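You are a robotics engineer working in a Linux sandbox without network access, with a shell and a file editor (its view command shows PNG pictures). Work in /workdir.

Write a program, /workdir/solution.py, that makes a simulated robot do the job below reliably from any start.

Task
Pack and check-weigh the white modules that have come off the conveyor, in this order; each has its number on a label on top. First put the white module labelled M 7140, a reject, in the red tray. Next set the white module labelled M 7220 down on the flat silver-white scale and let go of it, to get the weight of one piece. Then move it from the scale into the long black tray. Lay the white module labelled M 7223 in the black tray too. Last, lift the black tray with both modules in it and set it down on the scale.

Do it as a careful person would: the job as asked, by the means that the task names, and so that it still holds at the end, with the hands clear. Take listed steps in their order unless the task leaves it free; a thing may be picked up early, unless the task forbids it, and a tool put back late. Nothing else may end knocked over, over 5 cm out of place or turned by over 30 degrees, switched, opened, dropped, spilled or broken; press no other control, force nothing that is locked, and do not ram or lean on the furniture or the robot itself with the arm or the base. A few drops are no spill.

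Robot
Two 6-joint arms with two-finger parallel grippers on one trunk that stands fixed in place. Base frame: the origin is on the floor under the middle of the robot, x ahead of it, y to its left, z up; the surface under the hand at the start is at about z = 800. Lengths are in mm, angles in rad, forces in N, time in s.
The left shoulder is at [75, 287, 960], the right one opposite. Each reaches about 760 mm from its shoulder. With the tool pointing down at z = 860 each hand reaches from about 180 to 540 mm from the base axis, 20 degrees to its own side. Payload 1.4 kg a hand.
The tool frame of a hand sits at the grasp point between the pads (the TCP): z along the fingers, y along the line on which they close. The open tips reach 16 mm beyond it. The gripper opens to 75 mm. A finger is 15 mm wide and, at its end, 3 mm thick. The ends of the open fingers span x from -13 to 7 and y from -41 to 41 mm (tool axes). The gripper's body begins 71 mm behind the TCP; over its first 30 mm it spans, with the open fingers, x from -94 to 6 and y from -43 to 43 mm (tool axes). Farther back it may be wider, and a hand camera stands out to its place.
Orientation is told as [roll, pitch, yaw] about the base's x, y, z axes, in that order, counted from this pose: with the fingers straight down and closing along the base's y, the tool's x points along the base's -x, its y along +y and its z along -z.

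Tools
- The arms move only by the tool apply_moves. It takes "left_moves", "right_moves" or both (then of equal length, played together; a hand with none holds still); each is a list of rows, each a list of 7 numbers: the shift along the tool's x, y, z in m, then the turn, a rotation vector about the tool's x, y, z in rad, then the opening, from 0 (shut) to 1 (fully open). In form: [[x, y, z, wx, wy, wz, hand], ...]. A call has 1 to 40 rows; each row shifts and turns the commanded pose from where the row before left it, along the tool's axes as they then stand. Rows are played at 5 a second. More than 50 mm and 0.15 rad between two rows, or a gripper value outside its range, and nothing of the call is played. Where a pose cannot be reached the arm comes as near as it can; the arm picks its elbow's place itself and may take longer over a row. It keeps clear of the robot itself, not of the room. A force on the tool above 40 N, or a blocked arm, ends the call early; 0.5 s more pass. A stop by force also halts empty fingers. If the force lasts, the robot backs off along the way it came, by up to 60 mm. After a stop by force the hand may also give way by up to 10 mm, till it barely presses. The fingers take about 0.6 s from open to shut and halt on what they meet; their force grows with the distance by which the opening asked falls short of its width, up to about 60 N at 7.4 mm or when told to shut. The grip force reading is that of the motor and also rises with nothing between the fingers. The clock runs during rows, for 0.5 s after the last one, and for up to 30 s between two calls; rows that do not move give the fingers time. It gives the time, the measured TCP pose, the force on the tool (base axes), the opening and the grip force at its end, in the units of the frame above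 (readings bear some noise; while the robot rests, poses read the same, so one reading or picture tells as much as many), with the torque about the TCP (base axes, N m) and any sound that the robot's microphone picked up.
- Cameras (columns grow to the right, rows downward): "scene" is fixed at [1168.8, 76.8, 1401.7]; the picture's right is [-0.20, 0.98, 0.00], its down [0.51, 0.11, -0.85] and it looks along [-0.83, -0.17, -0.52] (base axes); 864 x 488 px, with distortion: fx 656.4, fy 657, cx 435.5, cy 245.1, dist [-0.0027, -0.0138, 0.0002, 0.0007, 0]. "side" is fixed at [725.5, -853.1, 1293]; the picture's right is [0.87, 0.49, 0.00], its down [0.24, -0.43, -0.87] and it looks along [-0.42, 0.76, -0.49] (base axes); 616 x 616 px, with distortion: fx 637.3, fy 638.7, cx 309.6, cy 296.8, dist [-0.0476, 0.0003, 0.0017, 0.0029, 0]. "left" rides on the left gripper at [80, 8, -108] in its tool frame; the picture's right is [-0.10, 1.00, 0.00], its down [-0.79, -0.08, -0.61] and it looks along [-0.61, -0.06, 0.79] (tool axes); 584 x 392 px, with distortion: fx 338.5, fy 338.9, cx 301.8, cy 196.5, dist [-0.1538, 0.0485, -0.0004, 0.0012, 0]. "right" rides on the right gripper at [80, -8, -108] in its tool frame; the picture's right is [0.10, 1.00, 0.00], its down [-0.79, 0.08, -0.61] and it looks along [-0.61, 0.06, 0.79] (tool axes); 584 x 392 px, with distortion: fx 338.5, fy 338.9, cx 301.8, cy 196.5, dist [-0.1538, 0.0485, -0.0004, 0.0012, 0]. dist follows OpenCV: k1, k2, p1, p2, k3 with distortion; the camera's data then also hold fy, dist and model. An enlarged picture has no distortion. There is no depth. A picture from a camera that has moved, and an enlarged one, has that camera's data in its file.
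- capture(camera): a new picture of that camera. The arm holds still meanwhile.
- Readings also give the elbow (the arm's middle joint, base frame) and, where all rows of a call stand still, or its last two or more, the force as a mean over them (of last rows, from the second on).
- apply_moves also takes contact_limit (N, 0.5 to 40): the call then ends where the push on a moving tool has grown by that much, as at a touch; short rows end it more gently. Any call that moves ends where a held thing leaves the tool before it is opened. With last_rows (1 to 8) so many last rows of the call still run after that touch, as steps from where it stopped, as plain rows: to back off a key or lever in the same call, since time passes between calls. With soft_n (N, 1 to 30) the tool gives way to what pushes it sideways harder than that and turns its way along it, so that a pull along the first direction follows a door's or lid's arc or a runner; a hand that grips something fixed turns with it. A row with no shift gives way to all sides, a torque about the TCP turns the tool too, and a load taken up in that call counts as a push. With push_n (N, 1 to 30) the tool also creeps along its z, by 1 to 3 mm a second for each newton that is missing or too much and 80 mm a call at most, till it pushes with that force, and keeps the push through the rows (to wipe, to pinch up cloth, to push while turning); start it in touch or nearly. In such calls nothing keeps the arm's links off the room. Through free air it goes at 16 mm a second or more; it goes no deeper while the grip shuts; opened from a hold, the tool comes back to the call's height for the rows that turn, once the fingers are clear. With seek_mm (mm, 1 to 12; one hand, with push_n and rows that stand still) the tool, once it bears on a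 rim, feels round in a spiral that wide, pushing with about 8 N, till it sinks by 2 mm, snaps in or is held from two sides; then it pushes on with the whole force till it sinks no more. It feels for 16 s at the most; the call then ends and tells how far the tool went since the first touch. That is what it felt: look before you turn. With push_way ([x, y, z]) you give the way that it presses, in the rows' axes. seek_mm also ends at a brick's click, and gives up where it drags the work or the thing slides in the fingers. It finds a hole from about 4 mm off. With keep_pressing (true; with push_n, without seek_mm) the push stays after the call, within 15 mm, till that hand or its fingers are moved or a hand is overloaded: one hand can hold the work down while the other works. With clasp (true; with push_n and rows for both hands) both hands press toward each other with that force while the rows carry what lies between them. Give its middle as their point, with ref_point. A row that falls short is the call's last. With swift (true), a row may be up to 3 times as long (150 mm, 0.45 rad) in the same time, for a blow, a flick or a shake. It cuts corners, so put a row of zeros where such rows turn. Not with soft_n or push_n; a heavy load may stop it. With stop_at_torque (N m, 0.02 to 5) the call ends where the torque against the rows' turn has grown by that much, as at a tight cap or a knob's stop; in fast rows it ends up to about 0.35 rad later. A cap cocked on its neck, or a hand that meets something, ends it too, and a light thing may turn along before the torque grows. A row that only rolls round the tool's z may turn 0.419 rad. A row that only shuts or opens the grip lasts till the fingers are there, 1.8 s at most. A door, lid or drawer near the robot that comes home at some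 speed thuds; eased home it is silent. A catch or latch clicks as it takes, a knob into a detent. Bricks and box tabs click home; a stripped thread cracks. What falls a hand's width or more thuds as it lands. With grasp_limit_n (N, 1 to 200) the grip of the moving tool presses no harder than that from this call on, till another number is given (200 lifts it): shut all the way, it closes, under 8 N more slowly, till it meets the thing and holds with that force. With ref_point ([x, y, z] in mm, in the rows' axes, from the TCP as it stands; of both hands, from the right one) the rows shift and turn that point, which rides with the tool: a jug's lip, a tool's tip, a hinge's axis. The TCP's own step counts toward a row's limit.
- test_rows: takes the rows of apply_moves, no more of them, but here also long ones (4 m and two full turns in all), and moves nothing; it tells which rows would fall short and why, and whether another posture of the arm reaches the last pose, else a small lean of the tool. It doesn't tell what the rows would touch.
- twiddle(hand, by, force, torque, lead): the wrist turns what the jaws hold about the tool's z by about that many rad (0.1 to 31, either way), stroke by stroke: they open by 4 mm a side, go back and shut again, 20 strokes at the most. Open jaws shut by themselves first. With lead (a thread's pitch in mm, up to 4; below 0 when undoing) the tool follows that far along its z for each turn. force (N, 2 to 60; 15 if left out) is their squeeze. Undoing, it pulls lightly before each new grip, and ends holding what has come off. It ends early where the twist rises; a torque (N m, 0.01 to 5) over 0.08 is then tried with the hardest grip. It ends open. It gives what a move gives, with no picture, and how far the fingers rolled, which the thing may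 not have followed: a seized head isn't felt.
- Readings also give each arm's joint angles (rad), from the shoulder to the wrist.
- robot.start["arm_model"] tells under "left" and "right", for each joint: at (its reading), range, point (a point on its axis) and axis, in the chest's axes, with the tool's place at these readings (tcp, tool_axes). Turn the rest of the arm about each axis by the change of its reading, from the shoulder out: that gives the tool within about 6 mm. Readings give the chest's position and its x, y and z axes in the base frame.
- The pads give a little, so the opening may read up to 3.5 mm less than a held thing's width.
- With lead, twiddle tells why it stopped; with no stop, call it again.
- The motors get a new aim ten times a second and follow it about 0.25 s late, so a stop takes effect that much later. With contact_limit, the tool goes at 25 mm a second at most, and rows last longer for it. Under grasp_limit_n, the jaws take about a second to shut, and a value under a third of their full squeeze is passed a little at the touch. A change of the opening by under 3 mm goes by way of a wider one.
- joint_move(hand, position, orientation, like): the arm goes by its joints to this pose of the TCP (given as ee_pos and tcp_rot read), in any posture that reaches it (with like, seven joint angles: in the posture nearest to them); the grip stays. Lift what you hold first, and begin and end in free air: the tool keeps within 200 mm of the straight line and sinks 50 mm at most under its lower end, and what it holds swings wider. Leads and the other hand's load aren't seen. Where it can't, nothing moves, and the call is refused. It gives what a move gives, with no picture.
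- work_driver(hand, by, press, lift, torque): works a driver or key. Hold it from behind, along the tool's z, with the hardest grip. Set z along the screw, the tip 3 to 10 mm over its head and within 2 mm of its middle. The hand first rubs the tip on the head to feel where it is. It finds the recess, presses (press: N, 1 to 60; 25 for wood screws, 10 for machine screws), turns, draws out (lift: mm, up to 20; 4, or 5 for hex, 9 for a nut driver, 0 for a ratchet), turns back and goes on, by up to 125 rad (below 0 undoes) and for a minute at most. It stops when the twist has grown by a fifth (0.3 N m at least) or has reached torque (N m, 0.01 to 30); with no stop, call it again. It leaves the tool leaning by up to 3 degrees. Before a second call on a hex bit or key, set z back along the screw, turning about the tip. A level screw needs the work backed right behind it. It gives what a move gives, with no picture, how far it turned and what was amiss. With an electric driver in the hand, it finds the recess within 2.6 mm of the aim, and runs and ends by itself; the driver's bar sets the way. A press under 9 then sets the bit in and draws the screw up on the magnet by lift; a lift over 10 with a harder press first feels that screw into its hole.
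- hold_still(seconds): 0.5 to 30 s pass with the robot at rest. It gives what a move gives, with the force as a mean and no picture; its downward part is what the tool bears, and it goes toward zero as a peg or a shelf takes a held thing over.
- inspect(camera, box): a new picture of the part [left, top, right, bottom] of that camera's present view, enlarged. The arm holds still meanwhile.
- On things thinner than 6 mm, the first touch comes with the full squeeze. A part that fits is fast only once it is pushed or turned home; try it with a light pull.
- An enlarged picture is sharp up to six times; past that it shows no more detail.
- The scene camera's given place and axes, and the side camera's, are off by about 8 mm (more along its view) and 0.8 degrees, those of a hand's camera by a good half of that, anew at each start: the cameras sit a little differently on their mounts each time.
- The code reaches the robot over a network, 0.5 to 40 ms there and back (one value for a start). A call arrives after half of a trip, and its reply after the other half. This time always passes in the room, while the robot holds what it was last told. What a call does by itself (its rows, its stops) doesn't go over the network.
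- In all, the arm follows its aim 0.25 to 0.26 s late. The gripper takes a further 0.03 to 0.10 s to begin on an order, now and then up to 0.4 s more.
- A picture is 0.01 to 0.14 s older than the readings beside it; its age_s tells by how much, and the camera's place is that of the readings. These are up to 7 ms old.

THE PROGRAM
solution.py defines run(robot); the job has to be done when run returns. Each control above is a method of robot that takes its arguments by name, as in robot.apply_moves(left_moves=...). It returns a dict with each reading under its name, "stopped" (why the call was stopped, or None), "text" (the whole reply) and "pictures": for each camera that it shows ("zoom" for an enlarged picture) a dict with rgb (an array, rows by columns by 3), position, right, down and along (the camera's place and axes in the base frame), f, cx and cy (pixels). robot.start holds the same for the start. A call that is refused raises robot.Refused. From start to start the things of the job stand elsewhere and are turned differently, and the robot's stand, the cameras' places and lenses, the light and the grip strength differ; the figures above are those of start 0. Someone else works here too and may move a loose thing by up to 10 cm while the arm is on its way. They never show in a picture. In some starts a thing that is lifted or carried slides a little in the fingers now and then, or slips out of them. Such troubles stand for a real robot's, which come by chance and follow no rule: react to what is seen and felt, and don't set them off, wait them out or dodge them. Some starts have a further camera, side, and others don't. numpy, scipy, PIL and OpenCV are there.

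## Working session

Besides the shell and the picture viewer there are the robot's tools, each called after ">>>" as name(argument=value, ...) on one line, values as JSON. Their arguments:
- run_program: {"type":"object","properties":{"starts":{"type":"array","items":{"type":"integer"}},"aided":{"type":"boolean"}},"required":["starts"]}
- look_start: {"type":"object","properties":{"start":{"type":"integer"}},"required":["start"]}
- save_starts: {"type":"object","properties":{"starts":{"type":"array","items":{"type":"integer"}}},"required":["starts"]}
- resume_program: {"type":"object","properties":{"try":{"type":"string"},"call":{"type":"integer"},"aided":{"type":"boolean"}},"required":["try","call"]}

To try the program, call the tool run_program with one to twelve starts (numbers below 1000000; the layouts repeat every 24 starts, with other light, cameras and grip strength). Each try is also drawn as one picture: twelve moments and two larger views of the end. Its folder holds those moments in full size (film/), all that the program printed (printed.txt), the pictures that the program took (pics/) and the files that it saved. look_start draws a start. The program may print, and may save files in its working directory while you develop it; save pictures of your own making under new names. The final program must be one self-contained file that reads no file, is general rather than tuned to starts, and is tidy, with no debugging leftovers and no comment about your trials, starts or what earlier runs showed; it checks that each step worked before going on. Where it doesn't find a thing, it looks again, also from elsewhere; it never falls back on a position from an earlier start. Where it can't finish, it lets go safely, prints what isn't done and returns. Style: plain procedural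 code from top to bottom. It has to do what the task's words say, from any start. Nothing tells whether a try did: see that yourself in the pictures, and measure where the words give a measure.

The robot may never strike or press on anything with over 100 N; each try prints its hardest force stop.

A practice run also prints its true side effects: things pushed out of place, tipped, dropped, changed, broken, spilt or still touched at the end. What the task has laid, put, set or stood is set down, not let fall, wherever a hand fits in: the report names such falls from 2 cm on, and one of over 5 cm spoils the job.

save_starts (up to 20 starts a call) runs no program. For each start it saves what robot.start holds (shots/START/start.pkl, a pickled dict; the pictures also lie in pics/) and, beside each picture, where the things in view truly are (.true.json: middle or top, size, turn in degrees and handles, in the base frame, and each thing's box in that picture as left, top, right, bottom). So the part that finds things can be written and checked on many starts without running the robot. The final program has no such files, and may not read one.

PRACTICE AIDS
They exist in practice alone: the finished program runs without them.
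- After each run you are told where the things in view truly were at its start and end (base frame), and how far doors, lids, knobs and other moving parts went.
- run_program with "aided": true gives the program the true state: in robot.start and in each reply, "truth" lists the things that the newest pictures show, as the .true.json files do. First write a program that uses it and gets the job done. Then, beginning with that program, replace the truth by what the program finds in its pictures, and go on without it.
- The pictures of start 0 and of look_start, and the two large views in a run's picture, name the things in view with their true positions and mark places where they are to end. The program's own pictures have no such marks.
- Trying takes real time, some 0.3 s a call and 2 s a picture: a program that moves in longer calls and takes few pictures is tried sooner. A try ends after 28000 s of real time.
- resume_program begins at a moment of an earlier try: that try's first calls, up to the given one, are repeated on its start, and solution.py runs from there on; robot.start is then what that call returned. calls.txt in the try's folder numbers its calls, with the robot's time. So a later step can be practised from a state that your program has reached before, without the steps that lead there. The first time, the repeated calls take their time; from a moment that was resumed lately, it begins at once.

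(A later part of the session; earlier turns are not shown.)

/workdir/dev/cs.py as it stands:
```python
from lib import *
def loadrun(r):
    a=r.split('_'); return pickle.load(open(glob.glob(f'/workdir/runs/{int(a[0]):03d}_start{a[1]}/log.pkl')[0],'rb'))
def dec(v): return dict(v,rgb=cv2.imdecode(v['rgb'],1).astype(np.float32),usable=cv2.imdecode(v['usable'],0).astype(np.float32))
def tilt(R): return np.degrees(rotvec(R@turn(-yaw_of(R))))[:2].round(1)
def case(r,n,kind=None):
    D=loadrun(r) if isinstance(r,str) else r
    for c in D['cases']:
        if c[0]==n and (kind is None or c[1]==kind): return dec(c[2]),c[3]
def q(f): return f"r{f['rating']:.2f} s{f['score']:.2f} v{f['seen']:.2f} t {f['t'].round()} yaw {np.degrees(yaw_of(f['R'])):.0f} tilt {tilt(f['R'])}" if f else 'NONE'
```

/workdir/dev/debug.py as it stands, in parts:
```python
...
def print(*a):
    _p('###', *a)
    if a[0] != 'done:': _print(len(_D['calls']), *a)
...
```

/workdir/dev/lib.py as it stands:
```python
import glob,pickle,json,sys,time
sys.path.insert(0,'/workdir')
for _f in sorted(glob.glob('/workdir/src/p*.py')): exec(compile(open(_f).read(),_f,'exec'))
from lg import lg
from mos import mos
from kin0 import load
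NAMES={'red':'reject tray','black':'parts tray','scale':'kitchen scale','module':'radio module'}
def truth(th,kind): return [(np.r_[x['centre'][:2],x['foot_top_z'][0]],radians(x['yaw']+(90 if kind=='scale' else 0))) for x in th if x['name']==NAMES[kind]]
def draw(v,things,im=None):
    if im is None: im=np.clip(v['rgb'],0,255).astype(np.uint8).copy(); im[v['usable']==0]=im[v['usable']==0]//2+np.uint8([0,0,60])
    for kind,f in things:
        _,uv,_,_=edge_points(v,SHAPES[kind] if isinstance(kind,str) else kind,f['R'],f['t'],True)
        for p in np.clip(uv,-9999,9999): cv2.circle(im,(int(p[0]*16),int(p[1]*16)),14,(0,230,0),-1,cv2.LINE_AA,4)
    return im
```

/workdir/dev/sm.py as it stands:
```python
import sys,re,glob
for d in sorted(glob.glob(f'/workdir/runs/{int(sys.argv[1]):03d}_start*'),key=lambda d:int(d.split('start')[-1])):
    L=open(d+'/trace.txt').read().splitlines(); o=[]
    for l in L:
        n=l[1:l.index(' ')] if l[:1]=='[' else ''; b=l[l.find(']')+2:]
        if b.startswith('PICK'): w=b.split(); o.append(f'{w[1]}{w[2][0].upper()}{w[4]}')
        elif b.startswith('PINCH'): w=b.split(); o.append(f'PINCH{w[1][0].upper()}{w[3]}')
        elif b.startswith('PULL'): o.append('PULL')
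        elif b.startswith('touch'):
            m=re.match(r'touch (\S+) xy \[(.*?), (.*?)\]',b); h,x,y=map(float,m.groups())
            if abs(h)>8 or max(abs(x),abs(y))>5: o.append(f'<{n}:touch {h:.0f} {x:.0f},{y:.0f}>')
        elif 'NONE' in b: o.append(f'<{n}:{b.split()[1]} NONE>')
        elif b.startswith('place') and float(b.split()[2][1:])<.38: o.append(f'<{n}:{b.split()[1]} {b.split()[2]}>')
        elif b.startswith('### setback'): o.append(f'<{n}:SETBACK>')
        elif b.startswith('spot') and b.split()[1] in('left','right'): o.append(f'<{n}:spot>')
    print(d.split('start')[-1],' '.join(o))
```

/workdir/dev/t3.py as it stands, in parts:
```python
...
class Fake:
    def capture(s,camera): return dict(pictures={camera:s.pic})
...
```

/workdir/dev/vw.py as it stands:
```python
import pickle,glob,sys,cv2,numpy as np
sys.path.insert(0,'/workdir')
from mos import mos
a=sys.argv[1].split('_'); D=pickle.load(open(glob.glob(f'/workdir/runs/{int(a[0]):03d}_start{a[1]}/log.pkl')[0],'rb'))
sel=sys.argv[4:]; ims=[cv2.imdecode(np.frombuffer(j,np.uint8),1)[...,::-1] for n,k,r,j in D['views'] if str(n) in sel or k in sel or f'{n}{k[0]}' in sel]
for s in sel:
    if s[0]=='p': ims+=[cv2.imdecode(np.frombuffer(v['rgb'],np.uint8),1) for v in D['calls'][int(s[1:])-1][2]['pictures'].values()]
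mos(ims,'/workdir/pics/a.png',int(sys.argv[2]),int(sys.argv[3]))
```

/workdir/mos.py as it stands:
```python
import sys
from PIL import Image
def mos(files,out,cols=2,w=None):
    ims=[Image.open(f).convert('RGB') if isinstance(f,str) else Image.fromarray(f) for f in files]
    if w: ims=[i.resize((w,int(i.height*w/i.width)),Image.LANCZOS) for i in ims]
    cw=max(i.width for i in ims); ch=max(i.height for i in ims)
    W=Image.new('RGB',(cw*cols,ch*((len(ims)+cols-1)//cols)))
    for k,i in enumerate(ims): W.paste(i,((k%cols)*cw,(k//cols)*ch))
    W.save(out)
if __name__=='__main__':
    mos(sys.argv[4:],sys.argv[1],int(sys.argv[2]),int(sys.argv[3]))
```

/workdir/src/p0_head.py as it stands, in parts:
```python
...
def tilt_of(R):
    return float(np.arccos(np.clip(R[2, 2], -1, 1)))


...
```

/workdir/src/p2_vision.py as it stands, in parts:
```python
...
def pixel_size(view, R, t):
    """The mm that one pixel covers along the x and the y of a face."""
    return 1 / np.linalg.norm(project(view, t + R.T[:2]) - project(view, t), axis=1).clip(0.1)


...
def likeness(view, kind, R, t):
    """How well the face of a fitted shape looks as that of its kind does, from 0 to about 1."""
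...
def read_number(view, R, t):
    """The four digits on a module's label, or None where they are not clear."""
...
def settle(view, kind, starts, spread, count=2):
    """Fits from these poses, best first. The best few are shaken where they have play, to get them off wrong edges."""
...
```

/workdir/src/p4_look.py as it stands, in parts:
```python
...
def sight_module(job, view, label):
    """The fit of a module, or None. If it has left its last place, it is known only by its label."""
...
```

```bash
cd /workdir/dev; python3 - <<'EOF'
from cs import *
for r,ns in (('9_2',(99,101,104,107)),('9_8',(133,135,138,142))):
    D=loadrun(r)
    for n in ns:
        name,k,q_=D['calls'][n-1]; print(r,n,q_['taken'],D['calls'][n-2][2]['t'],[ (a,b) for a,b in list(q_['pictures'].values())[0].items() if a not in('rgb','position','right','down','along','dist')] if n==101 else '')
D=loadrun('9_2'); print(np.round(D['calls'][99][1]['left_moves'],4))
D=loadrun('9_8'); print(np.round(D['calls'][133][1]['left_moves'],4))
EOF
sed -n 99,103p ../runs/009_start2/calls.txt | cut -c1-200; python3 vw.py 9_2 3 580 p99 p101 p107; cp ../pics/a.png ../pics/b.png; python3 vw.py 9_8 3 580 p133 p135 p142; python3 -c "
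import cv2,numpy as np
cv2.imwrite('../pics/a.png',np.vstack([cv2.imread('../pics/b.png'),cv2.imread('../pics/a.png')]))"
```

```text
9_2 99  131.1 
9_2 101  133.6 [('f', 338.5), ('cx', 301.8), ('cy', 196.5), ('fy', 338.9), ('model', 'radial'), ('age_s', 0.048)]
9_2 104  136.7 
9_2 107  140.2 
9_8 133  179.4 
9_8 135  181.5 
9_8 138  184.2 
9_8 142  187.9 
[[-0.0044  0.0001  0.004   0.0004  0.0011  0.0011  0.    ]
 [-0.0115  0.0003  0.0104  0.001   0.0029  0.0028  0.    ]
 [-0.0142  0.0004  0.0128  0.0012  0.0035  0.0035  0.    ]
 [-0.0115  0.0004  0.0103  0.0009  0.0029  0.0028  0.    ]
 [-0.0044  0.0002  0.0039  0.0004  0.0011  0.0011  0.    ]]
[[-0.006  -0.0003  0.0051 -0.0013  0.0018  0.0001  0.    ]
 [-0.0145 -0.0008  0.0123 -0.0031  0.0044  0.0001  0.    ]
 [-0.0146 -0.0009  0.0122 -0.0031  0.0044  0.0001  0.    ]
 [-0.0061 -0.0004  0.005  -0.0013  0.0018  0.      0.    ]]
99 131.1 s capture
100 133.6 s apply_moves
101 133.6 s capture
102 135.8 s apply_moves
103 136.7 s apply_moves
```

View /workdir/pics/a.png

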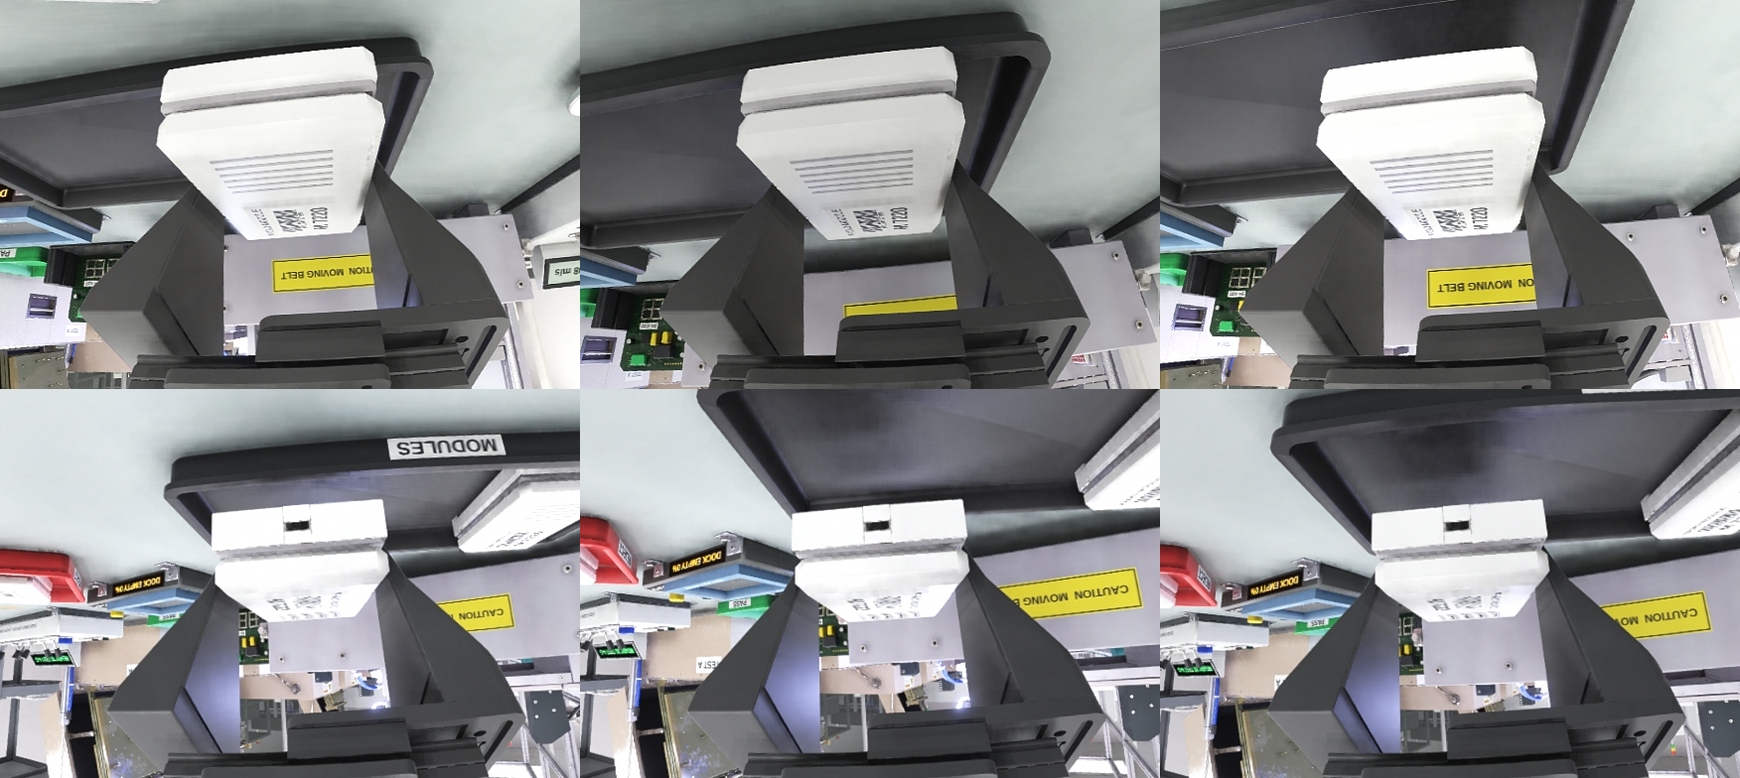

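```bash
cd /workdir; cat > solution.py <<'EOF'
import numpy as np, cv2
def run(robot):
    ims=[]
    def snap(tag,r=None):
        p=robot.capture(camera='left')['pictures']['left']; im=p['rgb'][...,::-1].copy()
        cv2.putText(im,tag,(5,380),0,.7,(0,255,255),2); ims.append(im)
        print(tag,np.round(p['position'],1),np.round(p['along'],3),p['age_s'],r and (r['left_ee_pos'],r['left_joint angles']))
    snap('0',robot.start)
    snap('0b')
    for k in range(2):
        r=robot.hold_still(seconds=.5); snap(f'hold{k}',r)
    rows=[[-0.0044,0,0.004,0,0,0,0],[-0.0115,0,0.0104,0,0,0,0],[-0.0142,0,0.0128,0,0,0,0],[-0.0115,0,0.0103,0,0,0,0],[-0.0044,0,0.0039,0,0,0,0]]
    r=robot.apply_moves(left_moves=[[-v for v in x] for x in rows]); snap('back',r)
    r=robot.hold_still(seconds=.5); snap('back hold',r)
    r=robot.apply_moves(left_moves=rows); snap('fwd',r)
    r=robot.hold_still(seconds=.5); snap('fwd hold',r)
    r=robot.hold_still(seconds=1); snap('fwd hold2',r)
    cv2.imwrite('exp.png',np.vstack([np.hstack(ims[k:k+3]) for k in (0,3,6)]))
EOF
```

```text
(no output)
```

>>> resume_program(try="009_start2", call=100)

```text
start 2: the program ran to its end; ended at 143 s after 16 calls; force stops 0; side effects: white part is still touched; picture: runs/010_start2/film.png
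truly, at the start (base frame, mm): radio module middle [420.0, -273.0, 815.0], turned -5.0 degrees; red reject tray top [564.0, -292.0, 804.0], turned -90.0 degrees; radio module middle [384.0, 103.0, 815.0], turned 90.0 degrees; kitchen scale pan top [498.0, 300.0, 818.0], turned -90.0 degrees; black parts tray top [603.0, -31.0, 804.0], turned 91.0 degrees; radio module middle [447.0, -32.0, 815.0], turned -102.0 degrees; parts tray middle [603.0, -31.0, 811.0], turned 91.0 degrees; kitchen scale tare button middle [394.0, 245.0, 819.0], slid to -0.0 (shut 0.0, open 2.0); kitchen scale middle [480.0, 300.0, 809.0], turned -90.0 degrees; reject tray middle [564.0, -292.0, 812.0], turned -90.0 degrees; belt direction switch middle [678.0, 350.0, 886.0], turned to -25.0 degrees (shut -25.0, open 25.0)
truly, at the end (base frame, mm): radio module middle [563.0, -292.0, 819.0], turned 0.0 degrees; red reject tray top [564.0, -292.0, 804.0], turned -90.0 degrees; radio module middle [588.0, 44.0, 864.0], turned -178.0 degrees; kitchen scale pan top [498.0, 300.0, 818.0], turned -90.0 degrees; black parts tray top [603.0, -31.0, 804.0], turned 91.0 degrees; radio module middle [447.0, -32.0, 815.0], turned -102.0 degrees; parts tray middle [603.0, -31.0, 811.0], turned 91.0 degrees; kitchen scale middle [480.0, 300.0, 809.0], turned -90.0 degrees; kitchen scale tare button middle [394.0, 245.0, 819.0], slid to -0.0 (shut 0.0, open 2.0); belt direction switch middle [678.0, 350.0, 886.0], turned to -25.0 degrees (shut -25.0, open 25.0); reject tray middle [564.0, -292.0, 812.0], turned -90.0 degrees; shuttle switch middle [753.0, 350.0, 886.0], turned to -25.0 degrees (shut -25.0, open 25.0); radio module middle [965.0, 30.0, 915.0], turned -84.0 degrees; belt stop button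 middle [690.0, 410.0, 868.0], slid to -0.0 (shut 0.0, open 4.0); firmware button middle [685.0, -345.0, 833.0], slid to -0.0 (shut 0.0, open 4.0); reset button middle [762.0, 410.0, 868.0], slid to -0.0 (shut 0.0, open 4.0)
truly, parts that move: kitchen scale tare button slides from 0 (shut) to 2 (open) mm: -0 at the start, -0 to -0 on the way, -0 at the end; belt direction switch turns from -25 (shut) to 25 (open) degrees: -25 at the start, -25 to -25 on the way, -25 at the end; firmware button slides from 0 (shut) to 4 (open) mm: -0 at the start, -0 to -0 on the way, -0 at the end; test button slides from 0 (shut) to 4 (open) mm: -0 at the start, -0 to -0 on the way, -0 at the end; belt stop button slides from 0 (shut) to 4 (open) mm: -0 at the start, -0 to -0 on the way, -0 at the end; belt start button slides from 0 (shut) to 4 (open) mm: -0 at the start, -0 to -0 on the way, -0 at the end; shuttle switch turns from -25 (shut) to 25 (open) degrees: -25 at the start, -25 to -25 on the way, -25 at the end; main switch turns from 0 (shut) to 90 (open) degrees: 90 at the start, 90 to 90 on the way, 90 at the end
0 [462.5  26.2 925.7] [ 0.971 -0.054 -0.234] 0.038 ([592.6, 19.0, 892.2], [0.532, 1.002, 0.0, 0.778, 0.742, 1.862, 0.48])
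0b [462.1  26.6 924.8] [ 0.97  -0.054 -0.236] 0.055 None
hold0 [460.5  27.3 926.2] [ 0.969 -0.052 -0.243] 0.053 ([590.6, 20.2, 891.0], [0.532, 1.002, 0.0, 0.778, 0.754, 1.862, 0.48])
hold1 [460.5  27.3 926.2] [ 0.969 -0.052 -0.243] 0.041 ([590.6, 20.2, 891.0], [0.532, 1.004, 0.0, 0.777, 0.754, 1.862, 0.48])
back [402.5  29.6 922.7] [ 0.96  -0.057 -0.273] 0.037 ([530.8, 22.3, 883.6], [0.588, 0.766, 0.0, 1.222, 0.595, 1.885, 0.524])
back hold [401.6  30.3 920.9] [ 0.959 -0.056 -0.277] 0.036 ([530.3, 23.0, 881.3], [0.588, 0.766, 0.0, 1.229, 0.59, 1.885, 0.524])
fwd [462.6  26.1 926.9] [ 0.971 -0.053 -0.234] 0.055 ([592.9, 19.0, 893.6], [0.532, 1.005, 0.0, 0.768, 0.749, 1.862, 0.48])
fwd hold [461.7  26.7 927.8] [ 0.969 -0.052 -0.24 ] 0.053 ([591.4, 19.8, 893.2], [0.532, 1.007, 0.0, 0.764, 0.761, 1.862, 0.48])
fwd hold2 [461.7  26.7 927.8] [ 0.969 -0.052 -0.241] 0.039 ([591.4, 19.8, 893.1], [0.532, 1.007, 0.0, 0.763, 0.761, 1.862, 0.48])
```

View /workdir/runs/010_start2/exp.png

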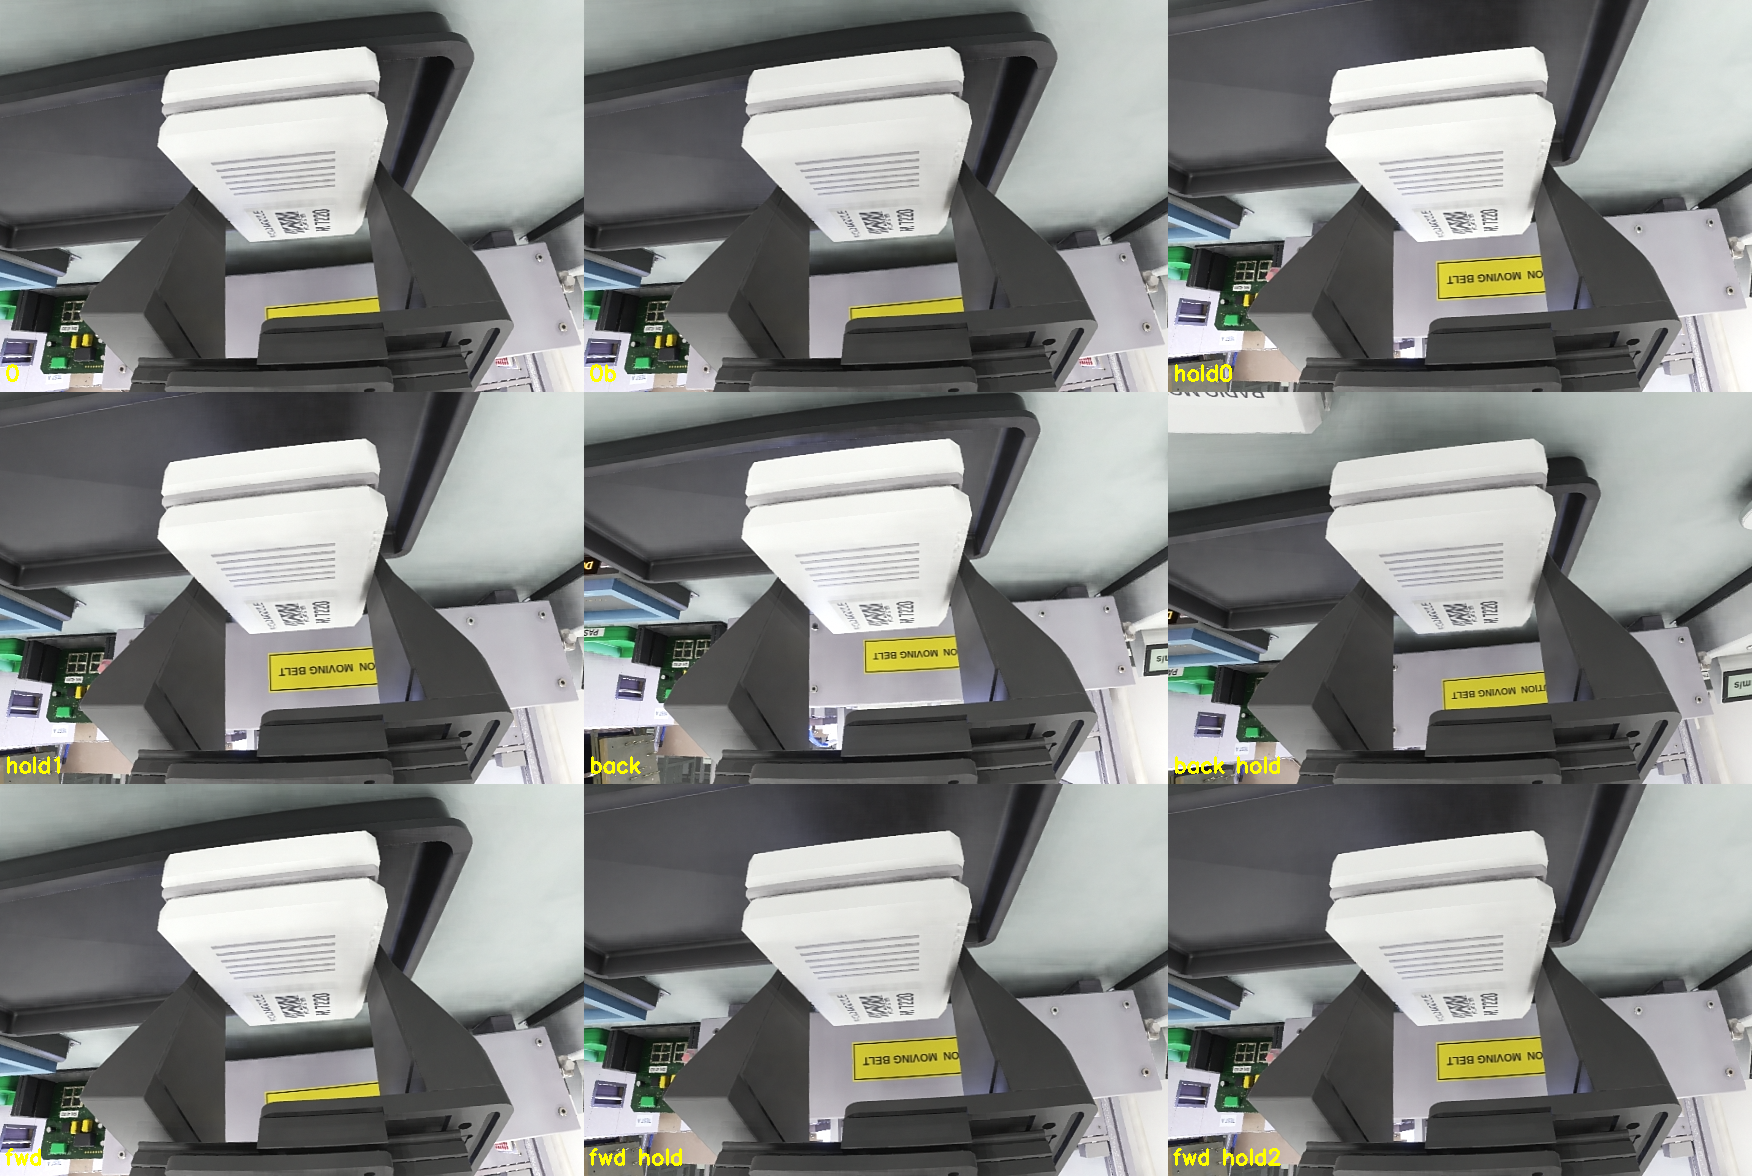

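```bash
cd /workdir; cat > solution.py <<'EOF'
import numpy as np, cv2, time
def run(robot):
    def snap():
        p=robot.capture(camera='left')['pictures']['left']; im=p['rgb'].astype(int)
        m=(im[...,0]>150)&(im[...,2]<90)&(im[...,1]>140); m[:,:250]=0; m[:,350:]=0
        ys=np.nonzero(m)[0]
        return round(float(np.degrees(np.arctan((np.percentile(ys,2)-196)/338)-np.arcsin(-p['along'][2]))),1) if len(ys)>20 else None
    def series(tag):
        o=[]
        for k in range(6):
            o.append(snap()); time.sleep(.13)
        r=robot.hold_still(seconds=1); print(tag,o,snap(),r['t'])
    robot.hold_still(seconds=1)
    for n in (5,9,14):
        s=np.diff((1-np.cos(np.arange(n+1)*np.pi/n))/2)
        for sign in (-1,1):
            r=robot.apply_moves(left_moves=[[float(-.046*sign*x),0,float(.0414*sign*x),0,0,0,0] for x in s]); series(f'{n} {sign} {r["t"]}')
EOF
```

```text
(no output)
```

>>> resume_program(try="009_start2", call=100)

```text
start 2: the program ran to its end; ended at 165 s after 55 calls; force stops 0; side effects: white part is still touched; picture: runs/011_start2/film.png
truly, at the start (base frame, mm): radio module middle [420.0, -273.0, 815.0], turned -5.0 degrees; red reject tray top [564.0, -292.0, 804.0], turned -90.0 degrees; radio module middle [384.0, 103.0, 815.0], turned 90.0 degrees; kitchen scale pan top [498.0, 300.0, 818.0], turned -90.0 degrees; black parts tray top [603.0, -31.0, 804.0], turned 91.0 degrees; radio module middle [447.0, -32.0, 815.0], turned -102.0 degrees; parts tray middle [603.0, -31.0, 811.0], turned 91.0 degrees; kitchen scale tare button middle [394.0, 245.0, 819.0], slid to -0.0 (shut 0.0, open 2.0); kitchen scale middle [480.0, 300.0, 809.0], turned -90.0 degrees; reject tray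 middle [564.0, -292.0, 812.0], turned -90.0 degrees; belt direction switch middle [678.0, 350.0, 886.0], turned to -25.0 degrees (shut -25.0, open 25.0)
truly, at the end (base frame, mm): radio module middle [563.0, -292.0, 819.0], turned 0.0 degrees; red reject tray top [564.0, -292.0, 804.0], turned -90.0 degrees; radio module middle [588.0, 45.0, 859.0], turned -178.0 degrees; kitchen scale pan top [498.0, 300.0, 818.0], turned -90.0 degrees; black parts tray top [603.0, -31.0, 804.0], turned 91.0 degrees; radio module middle [447.0, -32.0, 815.0], turned -102.0 degrees; parts tray middle [603.0, -31.0, 811.0], turned 91.0 degrees; kitchen scale middle [480.0, 300.0, 809.0], turned -90.0 degrees; kitchen scale tare button middle [394.0, 245.0, 819.0], slid to -0.0 (shut 0.0, open 2.0); belt direction switch middle [678.0, 350.0, 886.0], turned to -25.0 degrees (shut -25.0, open 25.0); reject tray middle [564.0, -292.0, 812.0], turned -90.0 degrees; shuttle switch middle [753.0, 350.0, 886.0], turned to -25.0 degrees (shut -25.0, open 25.0); belt stop button middle [690.0, 410.0, 868.0], slid to -0.0 (shut 0.0, open 4.0); radio module middle [965.0, 30.0, 915.0], turned -84.0 degrees; firmware button middle [685.0, -345.0, 833.0], slid to -0.0 (shut 0.0, open 4.0); reset button middle [762.0, 410.0, 868.0], slid to -0.0 (shut 0.0, open 4.0)
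truly, parts that move: kitchen scale tare button slides from 0 (shut) to 2 (open) mm: -0 at the start, -0 to -0 on the way, -0 at the end; belt direction switch turns from -25 (shut) to 25 (open) degrees: -25 at the start, -25 to -25 on the way, -25 at the end; shuttle switch turns from -25 (shut) to 25 (open) degrees: -25 at the start, -25 to -25 on the way, -25 at the end; belt stop button slides from 0 (shut) to 4 (open) mm: -0 at the start, -0 to -0 on the way, -0 at the end; reset button slides from 0 (shut) to 4 (open) mm: -0 at the start, -0 to -0 on the way, -0 at the end; firmware button slides from 0 (shut) to 4 (open) mm: -0 at the start, -0 to -0 on the way, -0 at the end
5 -1 136.6 [-7.0, -5.5, -4.1, -2.5, -1.5, -1.1] -1.1 139.2
5 1 140.8 [4.2, 3.2, 2.1, 0.7, -0.8, -2.2] -3.3 143.3
9 -1 145.7 [-1.4, -1.1, -1.1, -1.1, -1.1, -1.1] -1.1 148.2
9 1 150.6 [0.9, -0.6, -1.7, -2.2, -2.2, -2.2] -2.2 153.1
14 -1 156.5 [-1.1, -0.9, -0.9, -0.9, -0.9, -0.9] -0.9 159.0
14 1 162.5 [-2.5, -2.8, -2.8, -2.8, -2.8, -2.8] -2.8 165.1
```

```bash
cd /workdir/dev; python3 - <<'EOF'
from cs import *
rows=[]
for r in '9_2 9_5 9_7 9_8 9_9 9_11 9_4'.split():
    D=loadrun(r); calls=D['calls']; last=None
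    for n,k,v,a in D['cases']:
        if k!='module' or a[-1] is None: continue
        if last and last[1]==a[0] and n-last[0]==2:
            name,kk,q1=calls[n-2]; h=[h for h in HANDS if h+'_moves' in kk][0]
            q0=[c[2] for c in calls[:n-2] if h+'_joint angles' in c[2]][-1]
            dq=np.delete(np.subtract(q1[h+'_joint angles'],q0[h+'_joint angles']),2)
            rows.append((np.degrees(tilt_of(a[-1]['R'])),r,n,len(kk[h+'_moves']),dq.round(2),tilt(a[-1]['R']),q1[h+'_joint angles'][3]))
        last=(n,a[0])
rows.sort(key=lambda r:-r[0])
for r in rows[:16]+rows[-4:]: print(round(r[0],1),*r[1:])
print(len(rows))
EOF
```

```text
5.5 9_9 31 1 [-0.    0.01 -0.02  0.01 -0.01 -0.01] [-5.3 -1.6] 1.876
5.4 9_9 33 3 [ 0.07 -0.    0.    0.01  0.1   0.08] [5. 2.] 1.88
3.6 9_9 15 3 [-0.09  0.06 -0.1   0.04 -0.06 -0.13] [-3.4 -1.3] 1.7
3.3 9_9 35 3 [-0.06 -0.01  0.   -0.   -0.08 -0.05] [-2.9 -1.6] 1.88
3.1 9_4 51 3 [ 0.03  0.1  -0.12  0.03 -0.    0.05] [-3.1  0.4] 1.412
3.1 9_9 27 5 [-0.07  0.09  0.07 -0.17 -0.01 -0.12] [2.8 1.2] 1.902
3.0 9_7 85 5 [-0.01  0.05  0.11 -0.26 -0.02 -0.02] [1.2 2.7] 1.766
1.9 9_2 89 2 [ 0.01  0.   -0.06  0.01  0.05 -0.02] [0.8 1.7] 2.019
1.8 9_2 20 5 [ 0.1  -0.02 -0.15  0.2   0.01  0.06] [-0.1 -1.8] 1.758
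1.4 9_2 18 5 [ 0.04  0.15  0.04 -0.14  0.01  0.02] [-0.3  1.3] 1.906
0.9 9_2 91 3 [ 0.02  0.11  0.   -0.05  0.04  0.  ] [-0.3 -0.9] 2.019
0.9 9_2 54 4 [ 0.08 -0.04  0.05 -0.05 -0.04  0.04] [-0.6  0.6] 1.559
0.8 9_9 96 6 [-0.05  0.25 -0.07 -0.19 -0.04 -0.06] [-0.1  0.8] 2.014
0.8 9_4 131 3 [-0.    0.13 -0.22  0.19 -0.04  0.03] [-0.8 -0.2] 2.124
0.8 9_7 87 2 [ 0.01  0.02 -0.03  0.08  0.03  0.01] [-0.1  0.8] 1.735
0.7 9_8 49 5 [ 0.01  0.08  0.11 -0.18  0.02 -0.  ] [ 0.  -0.7] 1.595
0.1 9_8 82 1 [-0.01  0.   -0.03  0.02 -0.02 -0.  ] [-0.1 -0. ] 2.114
0.1 9_9 135 1 [-0.    0.01 -0.02 -0.   -0.01 -0.01] [-0. -0.] 1.766
0.1 9_5 106 1 [ 0.  0. -0. -0.  0.  0.] [-0. -0.] 1.861
0.1 9_4 87 1 [ 0.01  0.02 -0.04 -0.    0.   -0.  ] [-0. -0.] 1.503
63
```

```bash
cd /workdir/dev; python3 sm.py 9; grep -n "NONE" ../runs/009_start{8,9,10,11}/trace.txt | cut -c1-90 | head -20; sed -n '/PICK 7223/,$p' ../runs/009_start10/trace.txt | head -30 | cut -c1-110
```

```text
2 7140R15 7220L0 7220L30 <101:black NONE> 7223R30 PINCHL21 <161:black NONE> <161:SETBACK> PINCHL26 <201:touch 15 6,2>
4 7140R35 <28:red r0.37> <38:touch -8 7,2> 7220L15 7220L25 <106:touch -7 7,-1> <119:SETBACK> 7223L40 <141:SETBACK> <150:touch 4 6,-4> <160:SETBACK> <171:SETBACK> <175:SETBACK> <187:SETBACK> <198:SETBACK>
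5 7140R10 7220L5 7220L40 7223R40 <128:touch -2 6,2> PULL PINCHL21 <181:touch 5 6,-1>
7 7140R5 7220L0 7220L15 7223R35 PINCHL12 <171:touch 4 8,6>
8 7140R5 <39:touch -8 2,0> 7220L10 7220L40 7223L40 <110:7223 NONE> <114:SETBACK> 7223L40 <135:black NONE> PULL <178:touch -9 7,-2> PINCHL12 <188:black r0.35> <211:touch -1 8,-4>
9 7140R10 <17:7140 NONE> <20:SETBACK> 7140R10 7220L5 7220L35 7223R25 <143:SETBACK> 7223R25 <170:black r0.33> PULL <202:touch -8 3,1> PINCHL17
10 7140R0 <43:touch -8 1,0> 7220L0 7220L30 7223L45 <113:7223 NONE> <118:SETBACK> 7223L45 <129:7223 NONE> <133:SETBACK> 7223L45 <140:7223 NONE> <144:spot> <144:SETBACK> 7223L45 <151:7223 NONE> <157:spot> <157:SETBACK> 7223L45 <163:7223 NONE> <167:spot> <174:spot> <182:spot> <182:SETBACK> 7223L45 <189:7223 NONE> <197:spot> <205:spot> <205:SETBACK> 7223L45 <212:7223 NONE> <220:spot> <220:SETBACK>
11 7140R5 <40:touch -8 1,-2> 7220L0 7220L15 7223R25 <109:7223 NONE> <114:SETBACK> 7223R25 PINCHL12 <180:touch 4 8,5>
../runs/009_start8/trace.txt:84:[110 t=142] module 7223 NONE
../runs/009_start8/trace.txt:105:[135 t=182] place black NONE shift None
../runs/009_start9/trace.txt:16:[17 t=25] module 7140 NONE
../runs/009_start10/trace.txt:88:[113 t=156] module 7223 NONE
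../runs/009_start10/trace.txt:101:[129 t=188] module 7223 NONE
../runs/009_start10/trace.txt:110:[140 t=215] module 7223 NONE
../runs/009_start10/trace.txt:119:[151 t=242] module 7223 NONE
../runs/009_start10/trace.txt:126:[163 t=273] module 7223 NONE
../runs/009_start10/trace.txt:137:[189 t=312] module 7223 NONE
../runs/009_start10/trace.txt:147:[212 t=350] module 7223 NONE
../runs/009_start11/trace.txt:83:[109 t=153] module 7223 NONE
[109 t=148] PICK 7223 left lean 45 [30, 0, 22]
[111 t=154] module 7223 r0.61 s0.61 v1.00 tilt [0.2, 1.4]
[111 t=154]    -> 7223 [413, 0, 802] 92 err [-1, -5, 2]
[113 t=156] module 7223 NONE
[118 t=168]    -> 7223 [427, 15, 800] 92 err [13, 10, 0]
[118 t=168] spot scene ['7223']
[118 t=168] ### setback: module M 7223 was not where it had been
[121 t=178] place black r0.69 s0.71 v0.88 tilt [-0.3, -1.4] shift [2, -4, 2]
[121 t=178]    -> black [612, 32, 803] 39 err [-4, 1, 3]
[121 t=178] PICK 7223 left lean 45 [30, 0, 22]
[123 t=183] module 7223 r0.60 s0.60 v1.00 tilt [0.5, 1.3]
[123 t=183]    -> 7223 [412, 1, 802] 92 err [-2, -4, 2]
[125 t=185] module 7223 r0.59 s0.59 v1.00 tilt [-0.2, 0.7]
[125 t=185]    -> 7223 [413, 0, 802] 92 err [-1, -5, 2]
[127 t=187] module 7223 r0.57 s0.57 v1.00 tilt [0.0, -0.0]
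[127 t=187]    -> 7223 [412, 0, 801] 91 err [-2, -5, 1]
[129 t=188] module 7223 NONE
[133 t=200]    -> 7223 [411, -1, 800] 93 err [-3, -6, 0]
[133 t=200] spot side ['7223']
[133 t=200] ### setback: module M 7223 was not where it had been
[136 t=208] place black r0.67 s0.69 v0.90 tilt [-0.2, -1.9] shift [4, 0, 3]
[136 t=208]    -> black [612, 33, 803] 39 err [-4, 2, 3]
[136 t=208] PICK 7223 left lean 45 [30, 0, 22]
[138 t=213] module 7223 r0.48 s0.55 v1.00 tilt [-0.0, 1.8]
[138 t=213]    -> 7223 [412, 2, 802] 91 err [-2, -3, 2]
[140 t=215] module 7223 NONE
[144 t=227]    -> 7223 [418, 8, 800] 94 err [5, 3, 0]
[144 t=227] spot left ['7223']
[144 t=227] ### setback: module M 7223 was not where it had been
[147 t=235] place black r0.67 s0.70 v0.89 tilt [-0.0, -1.7] shift [5, 3, 2]
```

```bash
cd /workdir/dev; cat > c11.py <<'EOF'
from cs import *
ims=[]
for s in sys.argv[1:]:
    r,n=s.split(':'); V,a=case(r,int(n),'module'); label,(t,R)=a[:2]
    f=settle(V,'module',[(R,t)],[25,25,15,.1,.1,.3],3)[0]
    g=sight_module(SimpleNamespace(things={label:(t,R)}),V,label)
    print(s,q(f),'like',round(likeness(V,'module',f['R'],f['t']),2),pixel_size(V,f['R'],f['t']+30*f['R'][:,2]).round(2),read_number(V,f['R'],f['t']),'prior',t.round(),'->',q(g))
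    im=draw(V,[('module',f)])
    cv2.putText(im,s,(5,20),0,.7,(255,255,0),2); ims.append(im[:340])
mos(ims,'../pics/a.png',3,600)
EOF
python3 c11.py 9_10:111 9_10:113 9_10:140 9_8:110 9_9:17 9_11:109
```

```text
9_10:111 r0.00 s0.30 v1.00 t [427.  10. 801.] yaw 94 tilt [-3.6  0. ] like 0.0 [1.85 0.73] None prior [427.  15. 800.] -> r0.61 s0.61 v1.00 t [410.   1. 802.] yaw 92 tilt [0.2 1.4]
9_10:113 r0.21 s0.56 v1.00 t [410.  -6. 800.] yaw 93 tilt [-0.6 -0.1] like 0.37 [2.76 0.62] None prior [413.   0. 802.] -> NONE
9_10:140 r0.18 s0.60 v1.00 t [411.  -6. 801.] yaw 93 tilt [-0.4 -0.5] like 0.29 [3.16 0.62] None prior [412.   2. 802.] -> NONE
9_8:110 r0.36 s0.53 v1.00 t [421. -42. 794.] yaw -39 tilt [ 1.4 -0.9] like 0.68 [1.9  0.74] None prior [413. -39. 800.] -> NONE
9_9:17 r0.00 s0.20 v1.00 t [ 422. -287.  802.] yaw 112 tilt [-1.  -0.2] like 0.0 [0.59 0.47] None prior [ 421. -287.  800.] -> NONE
9_11:109 r0.07 s0.32 v1.00 t [418.  44. 804.] yaw -78 tilt [2.2 1.9] like 0.23 [0.88 0.51] None prior [414.  36. 804.] -> NONE
```

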